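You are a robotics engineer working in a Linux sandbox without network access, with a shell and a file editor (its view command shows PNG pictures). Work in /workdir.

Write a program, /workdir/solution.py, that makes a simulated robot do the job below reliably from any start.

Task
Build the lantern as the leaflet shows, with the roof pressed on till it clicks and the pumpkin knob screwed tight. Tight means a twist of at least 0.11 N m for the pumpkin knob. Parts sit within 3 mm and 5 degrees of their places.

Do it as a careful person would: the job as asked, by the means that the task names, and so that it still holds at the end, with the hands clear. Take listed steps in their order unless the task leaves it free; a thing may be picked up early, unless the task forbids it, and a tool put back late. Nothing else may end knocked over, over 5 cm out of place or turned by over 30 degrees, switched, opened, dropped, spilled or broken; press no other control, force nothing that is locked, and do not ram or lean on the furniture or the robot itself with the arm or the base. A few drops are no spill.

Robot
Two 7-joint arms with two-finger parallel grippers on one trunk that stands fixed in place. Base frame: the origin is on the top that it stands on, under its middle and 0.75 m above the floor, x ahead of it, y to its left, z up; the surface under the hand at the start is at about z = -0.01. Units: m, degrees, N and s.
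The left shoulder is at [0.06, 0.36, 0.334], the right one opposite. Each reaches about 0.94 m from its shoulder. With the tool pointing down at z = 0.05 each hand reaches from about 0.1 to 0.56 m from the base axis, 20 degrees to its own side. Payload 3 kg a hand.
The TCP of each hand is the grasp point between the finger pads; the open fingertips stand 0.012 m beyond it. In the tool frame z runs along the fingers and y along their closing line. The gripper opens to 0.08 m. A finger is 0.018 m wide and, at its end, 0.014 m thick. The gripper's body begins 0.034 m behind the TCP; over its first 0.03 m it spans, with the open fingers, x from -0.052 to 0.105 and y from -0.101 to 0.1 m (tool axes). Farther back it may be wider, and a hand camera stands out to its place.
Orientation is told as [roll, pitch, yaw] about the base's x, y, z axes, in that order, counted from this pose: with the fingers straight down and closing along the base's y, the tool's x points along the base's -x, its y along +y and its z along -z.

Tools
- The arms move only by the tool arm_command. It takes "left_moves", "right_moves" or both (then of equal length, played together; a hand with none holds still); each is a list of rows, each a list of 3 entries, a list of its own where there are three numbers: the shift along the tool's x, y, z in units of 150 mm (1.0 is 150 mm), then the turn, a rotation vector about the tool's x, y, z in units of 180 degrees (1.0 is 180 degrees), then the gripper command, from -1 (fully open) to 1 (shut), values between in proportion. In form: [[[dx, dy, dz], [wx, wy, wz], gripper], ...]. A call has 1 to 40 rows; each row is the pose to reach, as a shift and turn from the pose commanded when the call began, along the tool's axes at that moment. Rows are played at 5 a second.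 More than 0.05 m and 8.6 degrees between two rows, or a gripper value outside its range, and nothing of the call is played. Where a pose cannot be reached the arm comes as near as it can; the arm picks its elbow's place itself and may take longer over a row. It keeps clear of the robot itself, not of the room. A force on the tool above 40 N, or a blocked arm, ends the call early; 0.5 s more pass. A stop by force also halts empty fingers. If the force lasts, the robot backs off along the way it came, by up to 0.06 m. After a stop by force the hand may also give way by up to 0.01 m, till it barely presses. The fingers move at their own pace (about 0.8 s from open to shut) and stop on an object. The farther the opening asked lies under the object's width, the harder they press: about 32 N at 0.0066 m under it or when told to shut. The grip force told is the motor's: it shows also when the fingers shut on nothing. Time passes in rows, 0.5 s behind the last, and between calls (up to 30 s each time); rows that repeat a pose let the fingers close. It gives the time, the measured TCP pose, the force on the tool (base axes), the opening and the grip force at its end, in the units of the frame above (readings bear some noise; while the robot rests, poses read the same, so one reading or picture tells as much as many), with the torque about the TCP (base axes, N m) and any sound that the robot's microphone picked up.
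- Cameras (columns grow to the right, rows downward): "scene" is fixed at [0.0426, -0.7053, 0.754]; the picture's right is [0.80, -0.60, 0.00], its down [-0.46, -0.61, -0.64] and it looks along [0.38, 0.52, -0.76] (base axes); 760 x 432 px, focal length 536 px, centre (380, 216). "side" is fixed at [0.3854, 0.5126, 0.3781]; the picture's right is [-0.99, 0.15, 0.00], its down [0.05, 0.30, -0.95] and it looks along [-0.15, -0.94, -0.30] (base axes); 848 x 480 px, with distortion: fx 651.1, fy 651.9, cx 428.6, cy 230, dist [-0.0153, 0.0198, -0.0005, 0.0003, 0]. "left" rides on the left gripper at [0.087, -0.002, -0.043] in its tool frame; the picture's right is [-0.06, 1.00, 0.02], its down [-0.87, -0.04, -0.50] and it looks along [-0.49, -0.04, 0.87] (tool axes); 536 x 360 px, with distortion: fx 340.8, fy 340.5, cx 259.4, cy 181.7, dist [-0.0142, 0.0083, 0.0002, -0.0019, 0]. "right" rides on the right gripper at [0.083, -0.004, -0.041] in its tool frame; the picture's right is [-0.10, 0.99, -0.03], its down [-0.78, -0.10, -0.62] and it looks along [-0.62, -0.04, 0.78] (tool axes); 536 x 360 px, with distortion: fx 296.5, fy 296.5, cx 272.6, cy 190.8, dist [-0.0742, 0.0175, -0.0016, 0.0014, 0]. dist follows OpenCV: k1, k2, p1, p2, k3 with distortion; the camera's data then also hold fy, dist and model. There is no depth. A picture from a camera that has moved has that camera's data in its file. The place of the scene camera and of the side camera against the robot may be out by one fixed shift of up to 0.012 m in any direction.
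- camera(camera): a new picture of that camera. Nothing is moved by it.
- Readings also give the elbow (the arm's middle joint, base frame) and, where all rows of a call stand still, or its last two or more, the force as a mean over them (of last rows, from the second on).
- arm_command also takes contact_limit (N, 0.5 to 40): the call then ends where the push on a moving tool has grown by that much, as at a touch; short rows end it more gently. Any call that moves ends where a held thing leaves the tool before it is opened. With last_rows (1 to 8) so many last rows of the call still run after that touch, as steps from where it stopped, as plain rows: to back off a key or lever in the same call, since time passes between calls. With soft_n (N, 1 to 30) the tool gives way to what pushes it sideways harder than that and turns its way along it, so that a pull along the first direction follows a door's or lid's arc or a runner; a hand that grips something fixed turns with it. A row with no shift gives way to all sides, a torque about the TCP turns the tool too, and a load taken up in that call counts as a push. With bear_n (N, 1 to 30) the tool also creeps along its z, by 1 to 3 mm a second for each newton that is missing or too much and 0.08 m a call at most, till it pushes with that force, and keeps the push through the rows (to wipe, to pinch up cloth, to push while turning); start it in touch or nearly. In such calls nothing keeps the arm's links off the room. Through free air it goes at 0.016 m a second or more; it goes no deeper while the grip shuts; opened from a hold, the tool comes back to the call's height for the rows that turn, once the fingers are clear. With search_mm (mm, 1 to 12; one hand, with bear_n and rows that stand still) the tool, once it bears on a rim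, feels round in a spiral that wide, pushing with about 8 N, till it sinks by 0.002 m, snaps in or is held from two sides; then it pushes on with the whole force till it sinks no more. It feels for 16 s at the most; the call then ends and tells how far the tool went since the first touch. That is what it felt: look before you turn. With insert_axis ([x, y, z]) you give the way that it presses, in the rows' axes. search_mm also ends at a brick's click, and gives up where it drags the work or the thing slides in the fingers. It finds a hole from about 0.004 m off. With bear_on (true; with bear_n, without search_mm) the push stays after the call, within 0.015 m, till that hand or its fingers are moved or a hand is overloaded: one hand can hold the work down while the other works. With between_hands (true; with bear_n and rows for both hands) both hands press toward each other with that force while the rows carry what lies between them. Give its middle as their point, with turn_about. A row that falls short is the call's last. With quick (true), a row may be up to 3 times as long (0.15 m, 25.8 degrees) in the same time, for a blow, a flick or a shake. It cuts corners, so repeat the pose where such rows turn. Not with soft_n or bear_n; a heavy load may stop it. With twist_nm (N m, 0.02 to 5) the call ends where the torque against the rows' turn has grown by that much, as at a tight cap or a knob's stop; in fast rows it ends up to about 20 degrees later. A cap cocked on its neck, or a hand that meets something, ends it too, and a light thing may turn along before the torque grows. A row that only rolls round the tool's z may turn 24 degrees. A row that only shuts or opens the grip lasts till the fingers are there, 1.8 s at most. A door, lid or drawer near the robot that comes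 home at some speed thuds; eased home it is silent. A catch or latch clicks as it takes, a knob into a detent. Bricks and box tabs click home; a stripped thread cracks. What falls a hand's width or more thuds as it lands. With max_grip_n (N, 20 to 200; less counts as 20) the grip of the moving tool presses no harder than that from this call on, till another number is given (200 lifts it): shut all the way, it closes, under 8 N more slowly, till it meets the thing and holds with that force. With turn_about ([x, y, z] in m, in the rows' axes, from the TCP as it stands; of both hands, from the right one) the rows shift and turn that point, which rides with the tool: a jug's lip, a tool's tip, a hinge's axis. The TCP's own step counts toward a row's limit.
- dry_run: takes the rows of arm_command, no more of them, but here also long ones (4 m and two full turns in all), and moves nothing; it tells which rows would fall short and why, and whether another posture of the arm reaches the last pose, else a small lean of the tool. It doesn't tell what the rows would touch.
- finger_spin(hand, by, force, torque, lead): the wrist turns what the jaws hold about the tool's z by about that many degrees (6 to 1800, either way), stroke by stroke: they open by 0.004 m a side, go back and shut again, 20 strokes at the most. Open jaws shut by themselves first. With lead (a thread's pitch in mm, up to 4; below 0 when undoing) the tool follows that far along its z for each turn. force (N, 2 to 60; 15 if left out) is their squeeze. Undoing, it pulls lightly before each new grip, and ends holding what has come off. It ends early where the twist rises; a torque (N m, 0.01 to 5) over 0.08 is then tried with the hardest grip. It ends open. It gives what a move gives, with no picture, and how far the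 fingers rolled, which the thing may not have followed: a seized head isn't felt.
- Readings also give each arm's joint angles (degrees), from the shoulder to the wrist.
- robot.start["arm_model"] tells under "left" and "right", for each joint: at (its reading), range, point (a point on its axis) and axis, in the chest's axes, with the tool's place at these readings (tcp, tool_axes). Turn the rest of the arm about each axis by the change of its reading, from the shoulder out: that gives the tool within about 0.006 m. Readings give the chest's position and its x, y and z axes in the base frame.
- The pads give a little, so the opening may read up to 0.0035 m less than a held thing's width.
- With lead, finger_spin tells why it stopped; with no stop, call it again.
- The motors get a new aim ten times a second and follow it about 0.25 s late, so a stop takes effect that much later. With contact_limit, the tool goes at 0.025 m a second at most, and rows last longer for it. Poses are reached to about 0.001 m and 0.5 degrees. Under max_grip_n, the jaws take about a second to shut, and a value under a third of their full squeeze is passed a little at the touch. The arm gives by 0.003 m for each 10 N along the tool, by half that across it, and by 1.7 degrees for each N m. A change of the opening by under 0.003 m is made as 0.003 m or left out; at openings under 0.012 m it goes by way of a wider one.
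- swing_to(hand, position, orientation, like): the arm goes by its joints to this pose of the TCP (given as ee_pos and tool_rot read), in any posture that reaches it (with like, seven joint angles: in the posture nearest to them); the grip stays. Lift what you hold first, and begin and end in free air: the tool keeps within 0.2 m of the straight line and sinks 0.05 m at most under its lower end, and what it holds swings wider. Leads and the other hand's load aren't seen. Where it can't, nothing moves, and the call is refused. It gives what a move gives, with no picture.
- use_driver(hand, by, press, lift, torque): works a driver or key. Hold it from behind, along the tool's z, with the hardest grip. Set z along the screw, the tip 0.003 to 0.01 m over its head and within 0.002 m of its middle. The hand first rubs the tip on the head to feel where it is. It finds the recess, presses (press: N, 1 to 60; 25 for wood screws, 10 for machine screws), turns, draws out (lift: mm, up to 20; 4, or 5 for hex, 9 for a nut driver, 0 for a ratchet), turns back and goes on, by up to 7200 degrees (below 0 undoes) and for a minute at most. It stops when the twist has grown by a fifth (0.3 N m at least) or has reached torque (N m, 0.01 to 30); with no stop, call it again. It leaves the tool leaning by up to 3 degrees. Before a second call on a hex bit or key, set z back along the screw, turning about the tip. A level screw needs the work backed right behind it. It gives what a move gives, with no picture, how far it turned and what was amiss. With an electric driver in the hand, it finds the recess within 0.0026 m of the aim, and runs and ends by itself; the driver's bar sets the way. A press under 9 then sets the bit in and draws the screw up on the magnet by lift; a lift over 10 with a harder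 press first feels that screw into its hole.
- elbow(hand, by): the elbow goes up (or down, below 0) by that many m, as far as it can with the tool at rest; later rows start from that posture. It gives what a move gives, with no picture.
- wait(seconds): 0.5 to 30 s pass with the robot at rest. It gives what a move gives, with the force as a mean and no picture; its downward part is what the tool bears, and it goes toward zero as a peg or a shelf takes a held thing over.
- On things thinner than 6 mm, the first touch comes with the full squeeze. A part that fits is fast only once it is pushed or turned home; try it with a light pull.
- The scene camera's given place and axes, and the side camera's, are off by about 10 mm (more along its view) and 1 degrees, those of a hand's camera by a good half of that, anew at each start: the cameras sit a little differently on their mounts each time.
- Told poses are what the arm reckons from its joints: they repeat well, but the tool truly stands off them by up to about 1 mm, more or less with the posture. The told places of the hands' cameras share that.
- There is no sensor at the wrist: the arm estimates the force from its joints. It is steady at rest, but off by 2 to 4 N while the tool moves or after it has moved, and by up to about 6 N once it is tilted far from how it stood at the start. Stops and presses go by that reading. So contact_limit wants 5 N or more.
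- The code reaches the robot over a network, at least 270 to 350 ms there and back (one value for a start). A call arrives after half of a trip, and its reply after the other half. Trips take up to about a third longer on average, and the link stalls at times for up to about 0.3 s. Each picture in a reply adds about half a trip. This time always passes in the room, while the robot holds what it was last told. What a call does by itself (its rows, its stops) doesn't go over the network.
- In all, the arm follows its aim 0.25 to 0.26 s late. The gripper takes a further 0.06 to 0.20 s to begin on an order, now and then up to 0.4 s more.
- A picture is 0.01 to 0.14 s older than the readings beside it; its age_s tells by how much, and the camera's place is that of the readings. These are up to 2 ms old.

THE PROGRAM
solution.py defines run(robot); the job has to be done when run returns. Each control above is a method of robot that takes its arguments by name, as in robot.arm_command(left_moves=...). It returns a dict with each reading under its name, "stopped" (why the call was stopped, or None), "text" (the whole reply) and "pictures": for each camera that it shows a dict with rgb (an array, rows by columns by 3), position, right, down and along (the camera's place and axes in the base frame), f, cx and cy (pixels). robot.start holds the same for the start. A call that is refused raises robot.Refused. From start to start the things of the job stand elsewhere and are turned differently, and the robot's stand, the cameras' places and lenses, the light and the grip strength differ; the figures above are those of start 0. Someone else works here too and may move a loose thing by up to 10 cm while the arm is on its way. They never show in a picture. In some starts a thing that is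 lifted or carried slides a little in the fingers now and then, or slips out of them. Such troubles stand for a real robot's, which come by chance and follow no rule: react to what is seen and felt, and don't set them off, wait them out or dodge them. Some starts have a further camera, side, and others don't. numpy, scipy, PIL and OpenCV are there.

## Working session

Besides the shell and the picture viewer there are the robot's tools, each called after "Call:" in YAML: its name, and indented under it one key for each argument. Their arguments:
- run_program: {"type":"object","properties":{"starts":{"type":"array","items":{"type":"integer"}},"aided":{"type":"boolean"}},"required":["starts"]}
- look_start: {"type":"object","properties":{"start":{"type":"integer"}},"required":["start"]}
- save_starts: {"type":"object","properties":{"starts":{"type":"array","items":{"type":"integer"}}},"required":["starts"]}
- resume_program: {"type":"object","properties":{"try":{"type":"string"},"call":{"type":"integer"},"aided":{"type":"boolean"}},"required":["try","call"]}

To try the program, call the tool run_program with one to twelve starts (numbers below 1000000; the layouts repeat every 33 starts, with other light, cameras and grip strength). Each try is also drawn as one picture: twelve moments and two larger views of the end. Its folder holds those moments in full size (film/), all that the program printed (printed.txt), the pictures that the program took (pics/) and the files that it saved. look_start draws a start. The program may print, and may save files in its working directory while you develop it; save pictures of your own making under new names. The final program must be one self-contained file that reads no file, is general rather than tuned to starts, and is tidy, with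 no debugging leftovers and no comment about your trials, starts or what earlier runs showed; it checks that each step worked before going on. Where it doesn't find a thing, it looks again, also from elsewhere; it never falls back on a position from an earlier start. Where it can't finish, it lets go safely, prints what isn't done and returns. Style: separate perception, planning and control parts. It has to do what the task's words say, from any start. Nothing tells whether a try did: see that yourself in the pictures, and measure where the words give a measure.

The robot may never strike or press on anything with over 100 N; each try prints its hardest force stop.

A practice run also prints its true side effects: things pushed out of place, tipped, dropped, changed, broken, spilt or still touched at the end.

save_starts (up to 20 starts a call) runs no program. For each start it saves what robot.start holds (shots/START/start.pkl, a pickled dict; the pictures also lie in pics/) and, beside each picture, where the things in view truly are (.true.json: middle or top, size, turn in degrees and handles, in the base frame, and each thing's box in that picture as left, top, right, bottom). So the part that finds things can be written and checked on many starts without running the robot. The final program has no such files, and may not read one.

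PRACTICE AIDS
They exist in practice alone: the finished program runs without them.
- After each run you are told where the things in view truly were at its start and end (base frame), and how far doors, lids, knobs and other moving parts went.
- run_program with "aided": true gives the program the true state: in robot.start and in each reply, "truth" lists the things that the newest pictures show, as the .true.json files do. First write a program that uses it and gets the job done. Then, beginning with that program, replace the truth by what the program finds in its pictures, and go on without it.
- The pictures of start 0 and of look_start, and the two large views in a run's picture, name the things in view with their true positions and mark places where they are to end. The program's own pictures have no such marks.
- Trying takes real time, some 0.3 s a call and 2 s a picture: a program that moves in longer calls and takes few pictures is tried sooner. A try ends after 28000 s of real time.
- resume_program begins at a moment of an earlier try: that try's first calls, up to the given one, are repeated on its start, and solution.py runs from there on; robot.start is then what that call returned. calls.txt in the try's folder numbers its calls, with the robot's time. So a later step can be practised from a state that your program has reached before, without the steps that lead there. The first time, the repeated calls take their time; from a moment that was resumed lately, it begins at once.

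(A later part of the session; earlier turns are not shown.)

```bash
cd /workdir && ls && wc -l src/*.py && cat mk && cat src/31_grasps.py src/32_planner.py
```

```text
__pycache__
dg
e1.py
ed.py
exp
fy.py
k2.py
k3.py
lay.py
lib.py
mk
mont.py
nr.py
old
ov.py
p5
par
pics
pr
rp.py
runs
sh
shots
sl.py
solution.py
src
start0
sw.py
sw2.py
sw3.py
sw4.py
sw5.py
sw6.py
sw7.py
swP.npy
t1.py
t10.py
t11.py
t12.py
t13.py
t14.py
t15.py
t16.py
t17.py
t18.py
t2.py
t3.py
t4.py
t5.py
t5lib.py
t6.py
t7.py
t8.py
t9.py
top.py
v
why.py
zm.py
   119 src/00_head.py
   114 src/10_shapes.py
    51 src/12_parts.py
    98 src/14_kinematics.py
   107 src/15_robot.py
   114 src/20_view.py
   135 src/22_belief.py
   130 src/24_search.py
    82 src/25_fallen.py
    84 src/26_relief.py
   165 src/28_scene.py
   153 src/30_space.py
    98 src/31_grasps.py
   303 src/32_planner.py
   103 src/40_rig.py
   140 src/42_mover.py
   428 src/44_builder.py
  2424 total
#!/bin/bash
# mk [extra files]: builds solution.py from src plus extras
cd /workdir; cat src/*.py "$@" > solution.py; python3 -m py_compile solution.py
# height: of the grip on the part; lift: of the part over its seat when it arrives; entry: how deep it goes in.
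Handling = namedtuple("Handling", "height lift entry")
HANDLING = {"candle": Handling(0.046, 0.11, RING_TOP - FLOOR),
            "roof": Handling(0.047, 0.05, POST_TOP - ROOF_SEAT),
            "knob": Handling(0.013, 0.045, STUD_TOP - BOSS_TOP),
            **dict.fromkeys(PANES, Handling(0.065, 0.11, POST_TOP - FLOOR))}
APPROACH, RETREAT, NEAR, HOP, HOVER = 0.085, 0.045, 0.03, 0.015, 0.005
STROKE, LEAD = np.linspace(60, -60, 7) * DEG, MM / (2 * np.pi)  # the knob's turn for each grip, and its thread
FINGERTIPS = np.array([0.009, 0.01, 0.012])  # a corner of the shut fingers, in the tool's frame

# Ways to hold a part where it has that width, plainest first: for each cost, a row of tool poses in the part's frame.
Grips = namedtuple("Grips", "width costs tools")


def opening_for(width):
    return float(np.clip(width + 0.013, 0.026, 0.08)) if width else 0.0


def backed(tool, distance):
    return tool @ pose(-distance * UP)


def both_ways(*values):
    return np.unique(np.outer(values, (-1, 1)))


def mixes(*choices):
    """One array for each set of choices; together they run through all combinations."""
    return np.array(list(itertools.product(*choices))).T


def spins(count):
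    return pose(rot=turn(2, np.arange(count) * 2 * np.pi / count))


def holds_at(x, z, tilt, roll, back):
    """Tool poses that point at (x, 0, z) from above, tilted, rolled and drawn back; in millimetres and degrees."""
    return (pose(np.column_stack([x, 0 * x, z]) * MM, turn(0, roll * DEG) @ turn(1, tilt * DEG))
            @ pose(np.outer(back, MM * UP), TOOL_DOWN))


def grasps(name):
    """The grips with which a part can be set down."""
    if name in PANES:
        tilts, rolls, shifts, backs = (0, 10, 20, 30, 45), (0,), (0, 15, 28), (0, 6)
    elif name == "knob":
        tilts, rolls, shifts, backs = (0, 10, 18, 24, 28, 36, 44, 52), (0, 8), (0, 4), (3.5, 8)
    elif name == "candle":
        tilts, rolls, shifts, backs = (0, 15, 25, 35, 45, 60), (0,), (0, 4), (0, 7)
    else:
        tilts, rolls, shifts, backs = (0, 10, 20), (0,), (0,), (0, 2.5)
    x, z, tilt, roll, back = mixes(both_ways(*shifts), [HANDLING[name].height / MM],
                                   both_ways(*tilts), both_ways(*rolls), backs)
    costs = 0.3 * (tilt != 0) + (tilt / 40) ** 2 + abs(roll) / 15 + np.sqrt(abs(x) / 30) + (back - backs[0]) / 8
    holds = holds_at(x, z, tilt, roll, back)[np.argsort(costs), None]
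    return Grips(WIDTHS[name], np.sort(costs), spins(2 if name in PANES else 24) @ holds)


def plain_grasp(name):
    return grasps(name).tools[0, 0]


def makeshift_grasps(name):
    """Further sets of grips, for a part that lies badly or goes from hand to hand.

    The first set comes from all sides. A pane has a second, by its edges, for when it lies flat.
    """
    def grips(width, xs, zs, tilts=range(0, 360, 15), rolls=(0,), backs=(0,)):
        holds = holds_at(*mixes(xs, zs, tilts, rolls, backs))
        holds = holds[between(carried(holds, Arm.HAND), SHAPES[name].balls) > -0.004]
        return Grips(width, np.full(len(holds), 3.0), holds[:, None] @ spins(2))

    if name in PANES:
        return [grips(WIDTHS[name], both_ways(0, 32), (12, 38.5, 65)),
                grips(PANE_TOP, both_ways(0, 16, 30), (38.5,), (0,), both_ways(90), (10.7,))]
    return [] if name == "roof" else [grips(WIDTHS[name], (0,), (13,) if name == "knob" else (10, 27), backs=(3.5,))]


def sliding_grips(name, place, way):
    """Slanted grips that are only good for sliding a part that way over the table.

    The candle is taken by its top. On the knob or a lying pane the shut fingertips are set, from just above.
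    """
    if name == "candle":
        x, z, tilt, roll, back = mixes(both_ways(4), (49,), range(-60, 61, 10), both_ways(0, 10, 20), (6,))
        width, tools = 0.041, spins(72) @ holds_at(x, z, tilt, roll, back)[:, None]
    else:
        spot = 0.011 * UP - 0.007 * way
        if name in PANES:
            spot = 0.002 * UP + 0.026 * unit(way - (way @ place[:3, 1]) * place[:3, 1])
        tilt, roll = mixes(range(-50, 51, 10), both_ways(0, 14, 21, 28, 35))
        hands = spins(72) @ pose(rot=turn(0, roll * DEG) @ turn(1, tilt * DEG) @ TOOL_DOWN)[:, None]
        hover = pose(apply(place, SHAPES[name].solids[0].middle) + spot + HOVER * UP)
        width, tools = 0.0, inverse(place) @ hover @ hands @ pose(np.sign(hands[..., 2, :3].round(3)) * FINGERTIPS)
    costs = (tilt / 35) ** 2 + abs(roll) / 20
    return Grips(width, np.sort(costs), tools[np.argsort(costs)])


# A hand holds the named part with the grasp and brings it to the place; the postures start with a hover.
Move = namedtuple("Move", "cost hand name width grasp place postures")
HOPELESS = 20  # the cost of a move for which there is no way


def cheapest(moves):
    return min(filter(None, moves), key=lambda move: move.cost, default=None)


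def price(move, most=np.inf):
    return most if move is None else min(move.cost, most)


def batches(costs, size):
    """Slices of growing length through rising costs, each with its least cost."""
    start, most = 0, 16 * size
    while start < len(costs):
        yield costs[start], slice(start, start + size)
        start, size = start + size, min(2 * size, most)


def best_move(name, grips, place, judge):
    """The cheapest move with one of the grips, or None. The judge gives costs and postures for a hand and holds."""
    best = None
    for (least, batch), hand in itertools.product(batches(grips.costs, 1), HANDS):
        if least > price(best):
            break
        costs, postures = judge(hand, grips.tools[batch])
        costs += grips.costs[batch, None]
        k = np.unravel_index(costs.argmin(), costs.shape)
        if costs[k] < price(best):
            best = Move(costs[k], hand, name, grips.width, grips.tools[batch][k], place, postures[k])
    return best


class Planner:
    """Chooses hands, grasps, postures and points of view."""

    def __init__(self, arms, scene):
        self.arms, self.scene = arms, scene
        self.refused = {hand: [] for hand in HANDS}
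        shapes = np.array([(0, -25, 0, -115, 0, 95, 0), (0, -10, 0, -50, 0, 80, 0)]) * DEG
        self.parks = {hand: np.array([shape + np.eye(7)[0] * arm.outward * bearing * DEG
                                      for shape in shapes for bearing in (0, 25, 50, 75, 100)])
                      for hand, arm in arms.items()}

    def space(self, hand, opening, other_q=None, without=()):
        """The room for one arm and its load; with no posture given, the other arm is expected to make way."""
        arm, neighbour, scene = self.arms[hand], self.arms[other(hand)], self.scene
        fixed, held = [POLE, neighbour.foot], scene.held(hand)
        if other_q is not None:
            fixed.append(neighbour.balls(other_q).reshape(-1, 4) + (0, 0, 0, 0.01))
        load = carried(inverse(scene.grasp(held)), SHAPES[held].balls) if held and held not in without else []
        plates = [arm.plate, neighbour.plate] if scene.caution else []
        points = np.vstack([scene.obstacles([held, *without]), POLE_FOOT.skin, *plates])
        return Space(arm, opening, load, points, scene.level() if scene.mapped else TALLEST,
                     np.vstack(fixed), np.vstack([arm.keep_out, neighbour.keep_out]))

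    def room_between(self, hand, postures, other_postures):
        """The gap between a run of postures of the hand's arm and each of the other arm's postures."""
        balls = self.arms[hand].balls(postures)
        return np.stack([between(balls, rest).min(-1) for rest in self.arms[other(hand)].balls(other_postures)], -1)

    def resting_postures(self, hand, q, other_postures):
        """The postures in which the arm is out of the other's way, best first."""
        parks = self.parks[hand]
        costs = (3 * crowding(self.room_between(other(hand), other_postures, parks), 0.02, 0.15)
                 + 0.3 * np.linalg.norm(parks - q, axis=1))
        return parks[np.argsort(costs)[:np.isfinite(costs).sum()]]

    def _reach(self, hand, space, track, roll=0.0):
        tracks = np.stack(track, -3)
        flat = tracks.reshape((-1,) + tracks.shape[-3:])
        costs, postures = space.reach(flat, roll)
        live = np.isfinite(costs)
        costs[live] += crowding(self.room_between(hand, postures[live], self.parks[other(hand)]).max(-1), 0.025, 0.07)
        for tool in self.refused[hand]:
            costs += 8 * ramp(np.linalg.norm((flat[:, -1] - tool) * (1, 1, 1, 15), axis=(1, 2)), 0.5, 0)
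        return costs.reshape(tracks.shape[:-3]), postures.reshape(tracks.shape[:-2] + (7,))

    def _picks(self, hand, space, name, source, holds):
        tools = source @ holds
        costs, postures = self._reach(hand, space, [backed(tools, APPROACH), backed(tools, NEAR),
                                                    shifted(tools, HOP * UP), tools])
        live = np.isfinite(costs) & (tools[..., 2, 2] > -0.999) & (name not in PANES)
        for distance in (NEAR, APPROACH):
            swept = carried(shifted(source, HOP * UP - distance * tools[live, :3, 2]), SHAPES[name].balls)
            costs[live] += crowding(space.gaps(swept).min(-1), -0.003, 0.005)
        return costs, postures

    def _placings(self, hand, space, name, tools, final):
        screwed = final and name == "knob"
        track = [shifted(tools, share * HANDLING[name].lift * UP) for share in (1, 0.4, 0)]
        costs, postures = self._reach(hand, space, track, screwed * (STROKE[0] + 10 * DEG))
        if final and name in ("roof", "knob"):
            square = (tools[..., 2, 2] < -np.cos(7 * DEG))
            costs += np.where(square, 0, np.inf if screwed else 4)
        if screwed:
            costs += crowding(space.hand_room(tools[..., None, :, :] @ pose(rot=turn(2, STROKE))).min(-1), 0.003, 0.025)
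        return costs, postures

    def _arrivals(self, hand, space, name, goal, holds, final=True):
        """The cost of setting the part down with each of the holds, turned in the best of the ways that look alike."""
        costs = self._placings(hand, space, name, goal @ holds, final)[0]
        return np.tile(costs.reshape(len(costs), SYMMETRY[name], -1).min(1), SYMMETRY[name])

    def transfer(self, name, source, goal, final=True, grips=None):
        """The best way to take the part at the source and set it down at the goal; either may be left out."""
        grips = grips or grasps(name)
        spaces = {hand: self.space(hand, opening_for(grips.width), without=[name]) for hand in HANDS}
        if name == "knob" and final and goal is not None:
            grips = Grips(grips.width, grips.costs[:1], grips.tools[:1])

        def judge(hand, holds):
            costs, postures = np.zeros(holds.shape[:2]), np.zeros(holds.shape[:2])
            if source is not None:
                costs, postures = self._picks(hand, spaces[hand], name, source, holds)
            live = np.isfinite(costs).any(1)
            if goal is not None and live.any():
                costs[live] += self._arrivals(hand, spaces[hand], name, goal, holds[live], final)
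            return costs, postures

        return best_move(name, grips, goal, judge)

    def retrieve(self, name):
        """The best way to get the part into a hand at all."""
        best = None
        for grips in (grasps(name), *makeshift_grasps(name)):
            if grips.costs[0] < price(best):
                best = cheapest([best, self.transfer(name, self.scene.place(name), None, grips=grips)])
        return best

    def set_down(self, hand, name, width, grasp, place, final):
        """The best way for the hand to have the part at the place with that grasp, or None."""
        goals = place @ spins(SYMMETRY[name])
        costs, postures = self._placings(hand, self.space(hand, width + 0.01, without=[name]), name, goals @ grasp, final)
        k = costs.argmin()
        return Move(costs[k], hand, name, width, grasp, goals[k], postures[k]) if costs[k] < np.inf else None

    def floor_plan(self, without):
        """All that stands on the table but for one thing, as seen from above."""
        feet = [arm.shoulder + 0.08 * spins(48)[:, :3, 0] for arm in self.arms.values()]
        return cKDTree(np.vstack([self.scene.obstacles([without]), POLE_FOOT.skin, *feet])[:, :2])

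    def free_spots(self, name, count=8):
        """Places where the part could stand clear of everything and is easy to reach."""
        spots = table_grid([(0.1, -0.75), (0.46, 0.3)], 0.01, self.scene.level()).reshape(-1, 3)
        room = self.floor_plan(name).query(spots[:, :2])[0] - np.linalg.norm(SHAPES[name].skin[:, :2], axis=1).max()
        reaches = np.array([np.linalg.norm((spots - arm.shoulder)[:, :2], axis=1) for arm in self.arms.values()])
        cost = crowding(room, 0.01, 0.07) + crowding(reaches.min(0), 0.2, 0.34) + ramp(reaches.max(0), 0.68, 0.79)
        chosen = []
        while len(chosen) < count and np.isfinite(cost).any():
            chosen.append(spots[cost.argmin()])
            cost[np.linalg.norm(spots - chosen[-1], axis=1) < 0.07] = np.inf
        return [pose(spot) for spot in chosen]

    def relay(self, name):
        """The best way to bring the part to a free spot from which it can be fitted."""
        source, seat = self.scene.place(name), self.scene.seat(name)
        best, pick = None, price(self.transfer(name, source, None))
        onward = [(price(self.transfer(name, spot, seat)), spot) for spot in self.free_spots(name) if pick < np.inf]
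        for cost, spot in sorted(onward, key=lambda entry: entry[0]):
            if cost + pick + 1 < price(best):
                move = self.transfer(name, source, spot, False)
                if cost + price(move) < price(best):
                    best = move._replace(cost=cost + move.cost)
        return best

    def _meeting(self, name, holds):
        """Moves that bring the hands to the part in the air, each hand with its (width, grasp); or None."""
        wrists = [backed(holds[hand][1], 0.2)[:3, 3] for hand in HANDS]
        across, sideways = unit(wrists[0] - wrists[1]), np.array([0, 1.0, 0])
        x, y, z, swivel, spin = mixes((0.28, 0.4), both_ways(0, 0.12), (0.22, 0.36), both_ways(0, 30), range(0, 360, 30))
        facing = rot_exp(np.pi * unit(across + sideways + 1e-6))
        places = (pose(np.column_stack([x, y, z]), turn(2, swivel * DEG) @ turn(1, spin * DEG) @ facing)
                  @ pose(-SHAPES[name].middle))
        costs, postures = 2 * z, {hand: np.zeros((len(z), 2, 7)) for hand in HANDS}
        for hand, (width, grasp) in holds.items():
            live = np.isfinite(costs)
            track = [backed(places[live] @ grasp, distance) for distance in (APPROACH, 0)]
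            extra, postures[hand][live] = self._reach(hand, self.space(hand, 0.08, without=[name]), track)
            costs[live] += extra
        for k in np.argsort(costs)[:np.isfinite(costs).sum()]:
            left, right = (self.arms[hand].balls(postures[hand][k]) for hand in HANDS)
            if min(between(a[:, :Arm.LINK_BALLS], b.reshape(-1, 4)).min() for a, b in ((left, right), (right, left))) > 0.04:
                return [Move(costs[k], hand, name, *holds[hand], places[k], postures[hand][k]) for hand in holds]
        return None

    def handover(self, giver, name):
        """Moves of the giver and the taker that leave the part in a grasp for its seat, or else with its top free."""
        scene, taker, options = self.scene, other(giver), []
        held, opening = scene.grasp(name), opening_for(WIDTHS[name])
        giving = np.vstack([carried(backed(held, distance), self.arms[giver].gripper(opening_for(scene.held_width)))
                            for distance in (0, NEAR)])
        for last, grips in zip((True, False), (grasps(name), *makeshift_grasps(name))):
            rooms = [between(carried(backed(grips.tools, distance), self.arms[taker].gripper(opening)), giving)
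                     for distance in (0, NEAR, APPROACH)]
            costs = grips.costs[:, None] + 3 * crowding(np.min(rooms, axis=0), 0.008, 0.03)
            live = np.isfinite(costs).any(1)
            if last and live.any():
                space = self.space(taker, opening, without=[name])
                costs[live] += self._arrivals(taker, space, name, scene.seat(name), grips.tools[live])
            elif not last:
                costs += 3 - grips.tools[..., 2, 2]
            options += [(costs[k], grips.tools[k]) for k in zip(*np.nonzero(costs < np.inf))]
        meetings = (self._meeting(name, {giver: (scene.held_width, held), taker: (WIDTHS[name], grasp)})
                    for _, grasp in sorted(options, key=lambda option: option[0])[:10])
        return next(filter(None, meetings), None)

    def trouble(self, name):
        """How hard it is to get the part to its seat. A pane cannot be set down on the way, only handed over."""
        seat = self.scene.seat(name)
        direct = price(self.transfer(name, self.scene.place(name), seat)) if name in PANES else np.inf
        if direct < 8:
            return direct
        return min(direct, price(self.retrieve(name), HOPELESS) + 6 * (name in PANES)
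                   + 2 * price(self.transfer(name, None, seat), HOPELESS))

    def _drag(self, carrier, handle, shift):
        """The best way to shift a thing, by itself or by a part that stands in it."""
        source = self.scene.place(handle)
        grips = sliding_grips(handle, source, unit(shift)) if handle == carrier else grasps(handle)
        spaces = {(hand, part): self.space(hand, opening_for(grips.width), without=[part])
                  for hand in HANDS for part in {carrier, handle}}

        def judge(hand, holds):
            tools = source @ holds
            track = [backed(tools, APPROACH), backed(shifted(tools, shift + HOP * UP), RETREAT),
                     shifted(tools, shift), shifted(tools, shift / 2), tools]
            costs, postures = self._reach(hand, spaces[hand, carrier], track)
            return costs + crowding(spaces[hand, handle].hand_room(tools), 0.002, 0.025), postures

        return best_move(handle, grips, shifted(source, shift), judge)

    def _shifts(self, carrier, length):
        """Shifts that keep a thing clear of the others. The holder goes only lengthwise and stays near its place."""
        place = self.scene.belief.place(carrier)
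        homeward = (self.scene.homes[carrier] - place[:3, 3]) * (1, 1, 0)
        if carrier == "holder":
            shifts = np.outer(both_ways(0.6, 1) * length, place[:3, 1])
            shifts = shifts[np.linalg.norm(shifts - homeward, axis=1) < 0.043]
        else:
            shifts = homeward * (carrier == "frame") + length * spins(8 if carrier == "frame" else 16)[:, :3, 0]
        plan, skin = self.floor_plan(carrier), apply(place, SHAPES[carrier].balls[:, :3])
        tracks = skin + np.linspace(0, 1, 4)[:, None, None] * shifts[:, None, None]
        close = ramp(plan.query(tracks[..., :2])[0], 0.012, 0)
        return shifts[np.all([(x <= x[:, :1] + 0.1).all(1) for x in (close.max(2), close.sum(2))], axis=0)]

    def _eased(self, name, carrier, shift):
        """The trouble with the part after that shift of the carrier."""
        belief = self.scene.belief
        start, belief.poses[carrier] = belief.poses[carrier], shifted(belief.poses[carrier], shift)
        trouble, belief.poses[carrier] = self.trouble(name), start
        return trouble

    def shove(self, name):
        """A short drag of the part itself, the holder or the frame that makes the part much easier to fit, or None."""
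        belief, now = self.scene.belief, self.trouble(name)
        stages = [[("holder", 0.04), ("frame", 0.036)]] if now > (5 if name in PANES else 9) else []
        if now >= HOPELESS:
            slides = belief.parents[name] == "table" and name != "roof"
            stages = [[(name, 0.04), (name, 0.06)], [(name, 0.1)]] * slides + stages + [[("frame", 0.07)], [("frame", 0.11)]]
        handles = {"holder": belief.children("holder"), name: [name],
                   "frame": ["roof"] if "roof" in belief.children("frame") else belief.children("frame")}
        for stage in stages:
            options = [(self._eased(name, carrier, shift), carrier, shift) for carrier, length in stage
                       if handles[carrier] for shift in self._shifts(carrier, length)]
            for trouble, carrier, shift in sorted(options, key=lambda option: option[0]):
                if trouble < now - (2 if now < HOPELESS else 8):
                    move = cheapest(self._drag(carrier, handle, shift) for handle in handles[carrier])
                    if price(move) < now - 1:
                        return move
        return None

    def viewpoints(self, hand, q, other_postures, targets, distance, wish):
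        """Postures from which the hand's camera sees the target points, best first.

        The wish gives a cost to each direction from the targets to the camera.
        """
        arm, middle = self.arms[hand], targets.mean(0)
        space = self.space(hand, 0.08, other_postures)
        bearing, rise, far = mixes(range(0, 360, 20), (14, 27, 42, 58, 75), (1, 1.3, 1.75))
        outward = (turn(2, bearing * DEG) @ turn(1, -rise * DEG))[:, :, 0]
        eyes = middle + distance * far[:, None] * outward
        rays = targets[:, None] + np.linspace(0.05, 0.9, 16)[:, None] * (eyes[:, None] - targets)[:, :, None]
        rays = np.pad(rays, ((0, 0),) * 3 + ((0, 1),))
        neighbour = self.arms[other(hand)]
        bodies = np.vstack([neighbour.foot, neighbour.balls(other_postures[-1], neighbour.hand)])
        hidden = (between(rays, bodies) < 0.003) | (space.gaps(rays[:, :, 7:]).min(-1) < 0.007)
        merits = np.repeat(wish(outward) + 5 * hidden.mean(1) + 1.5 * (far - 1), 6)
        tools = (looking(eyes, middle, -UP)[:, None] @ spins(6) @ inverse(arm.bracket)).reshape(-1, 4, 4)
        merits += crowding(space.hand_room(tools), 0.02, space.PLENTY)
        order, found = np.argsort(merits)[:np.isfinite(merits).sum()], []
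        for least, batch in batches(merits[order], 40):
            if sum(cost < least + 1 for cost, _ in found) >= 4:
                break
            costs, postures = space.reach(tools[order[batch], None])
            costs += merits[order[batch]] + 0.12 * np.linalg.norm(postures[:, 0] - q, axis=1)
            costs += crowding(space.arm_room(postures[:, 0]), 0.025, space.PLENTY)
            found += [entry for entry in zip(costs, postures[:, 0]) if entry[0] < np.inf]
        return [posture for _, posture in sorted(found, key=lambda entry: entry[0])[:6]]
```

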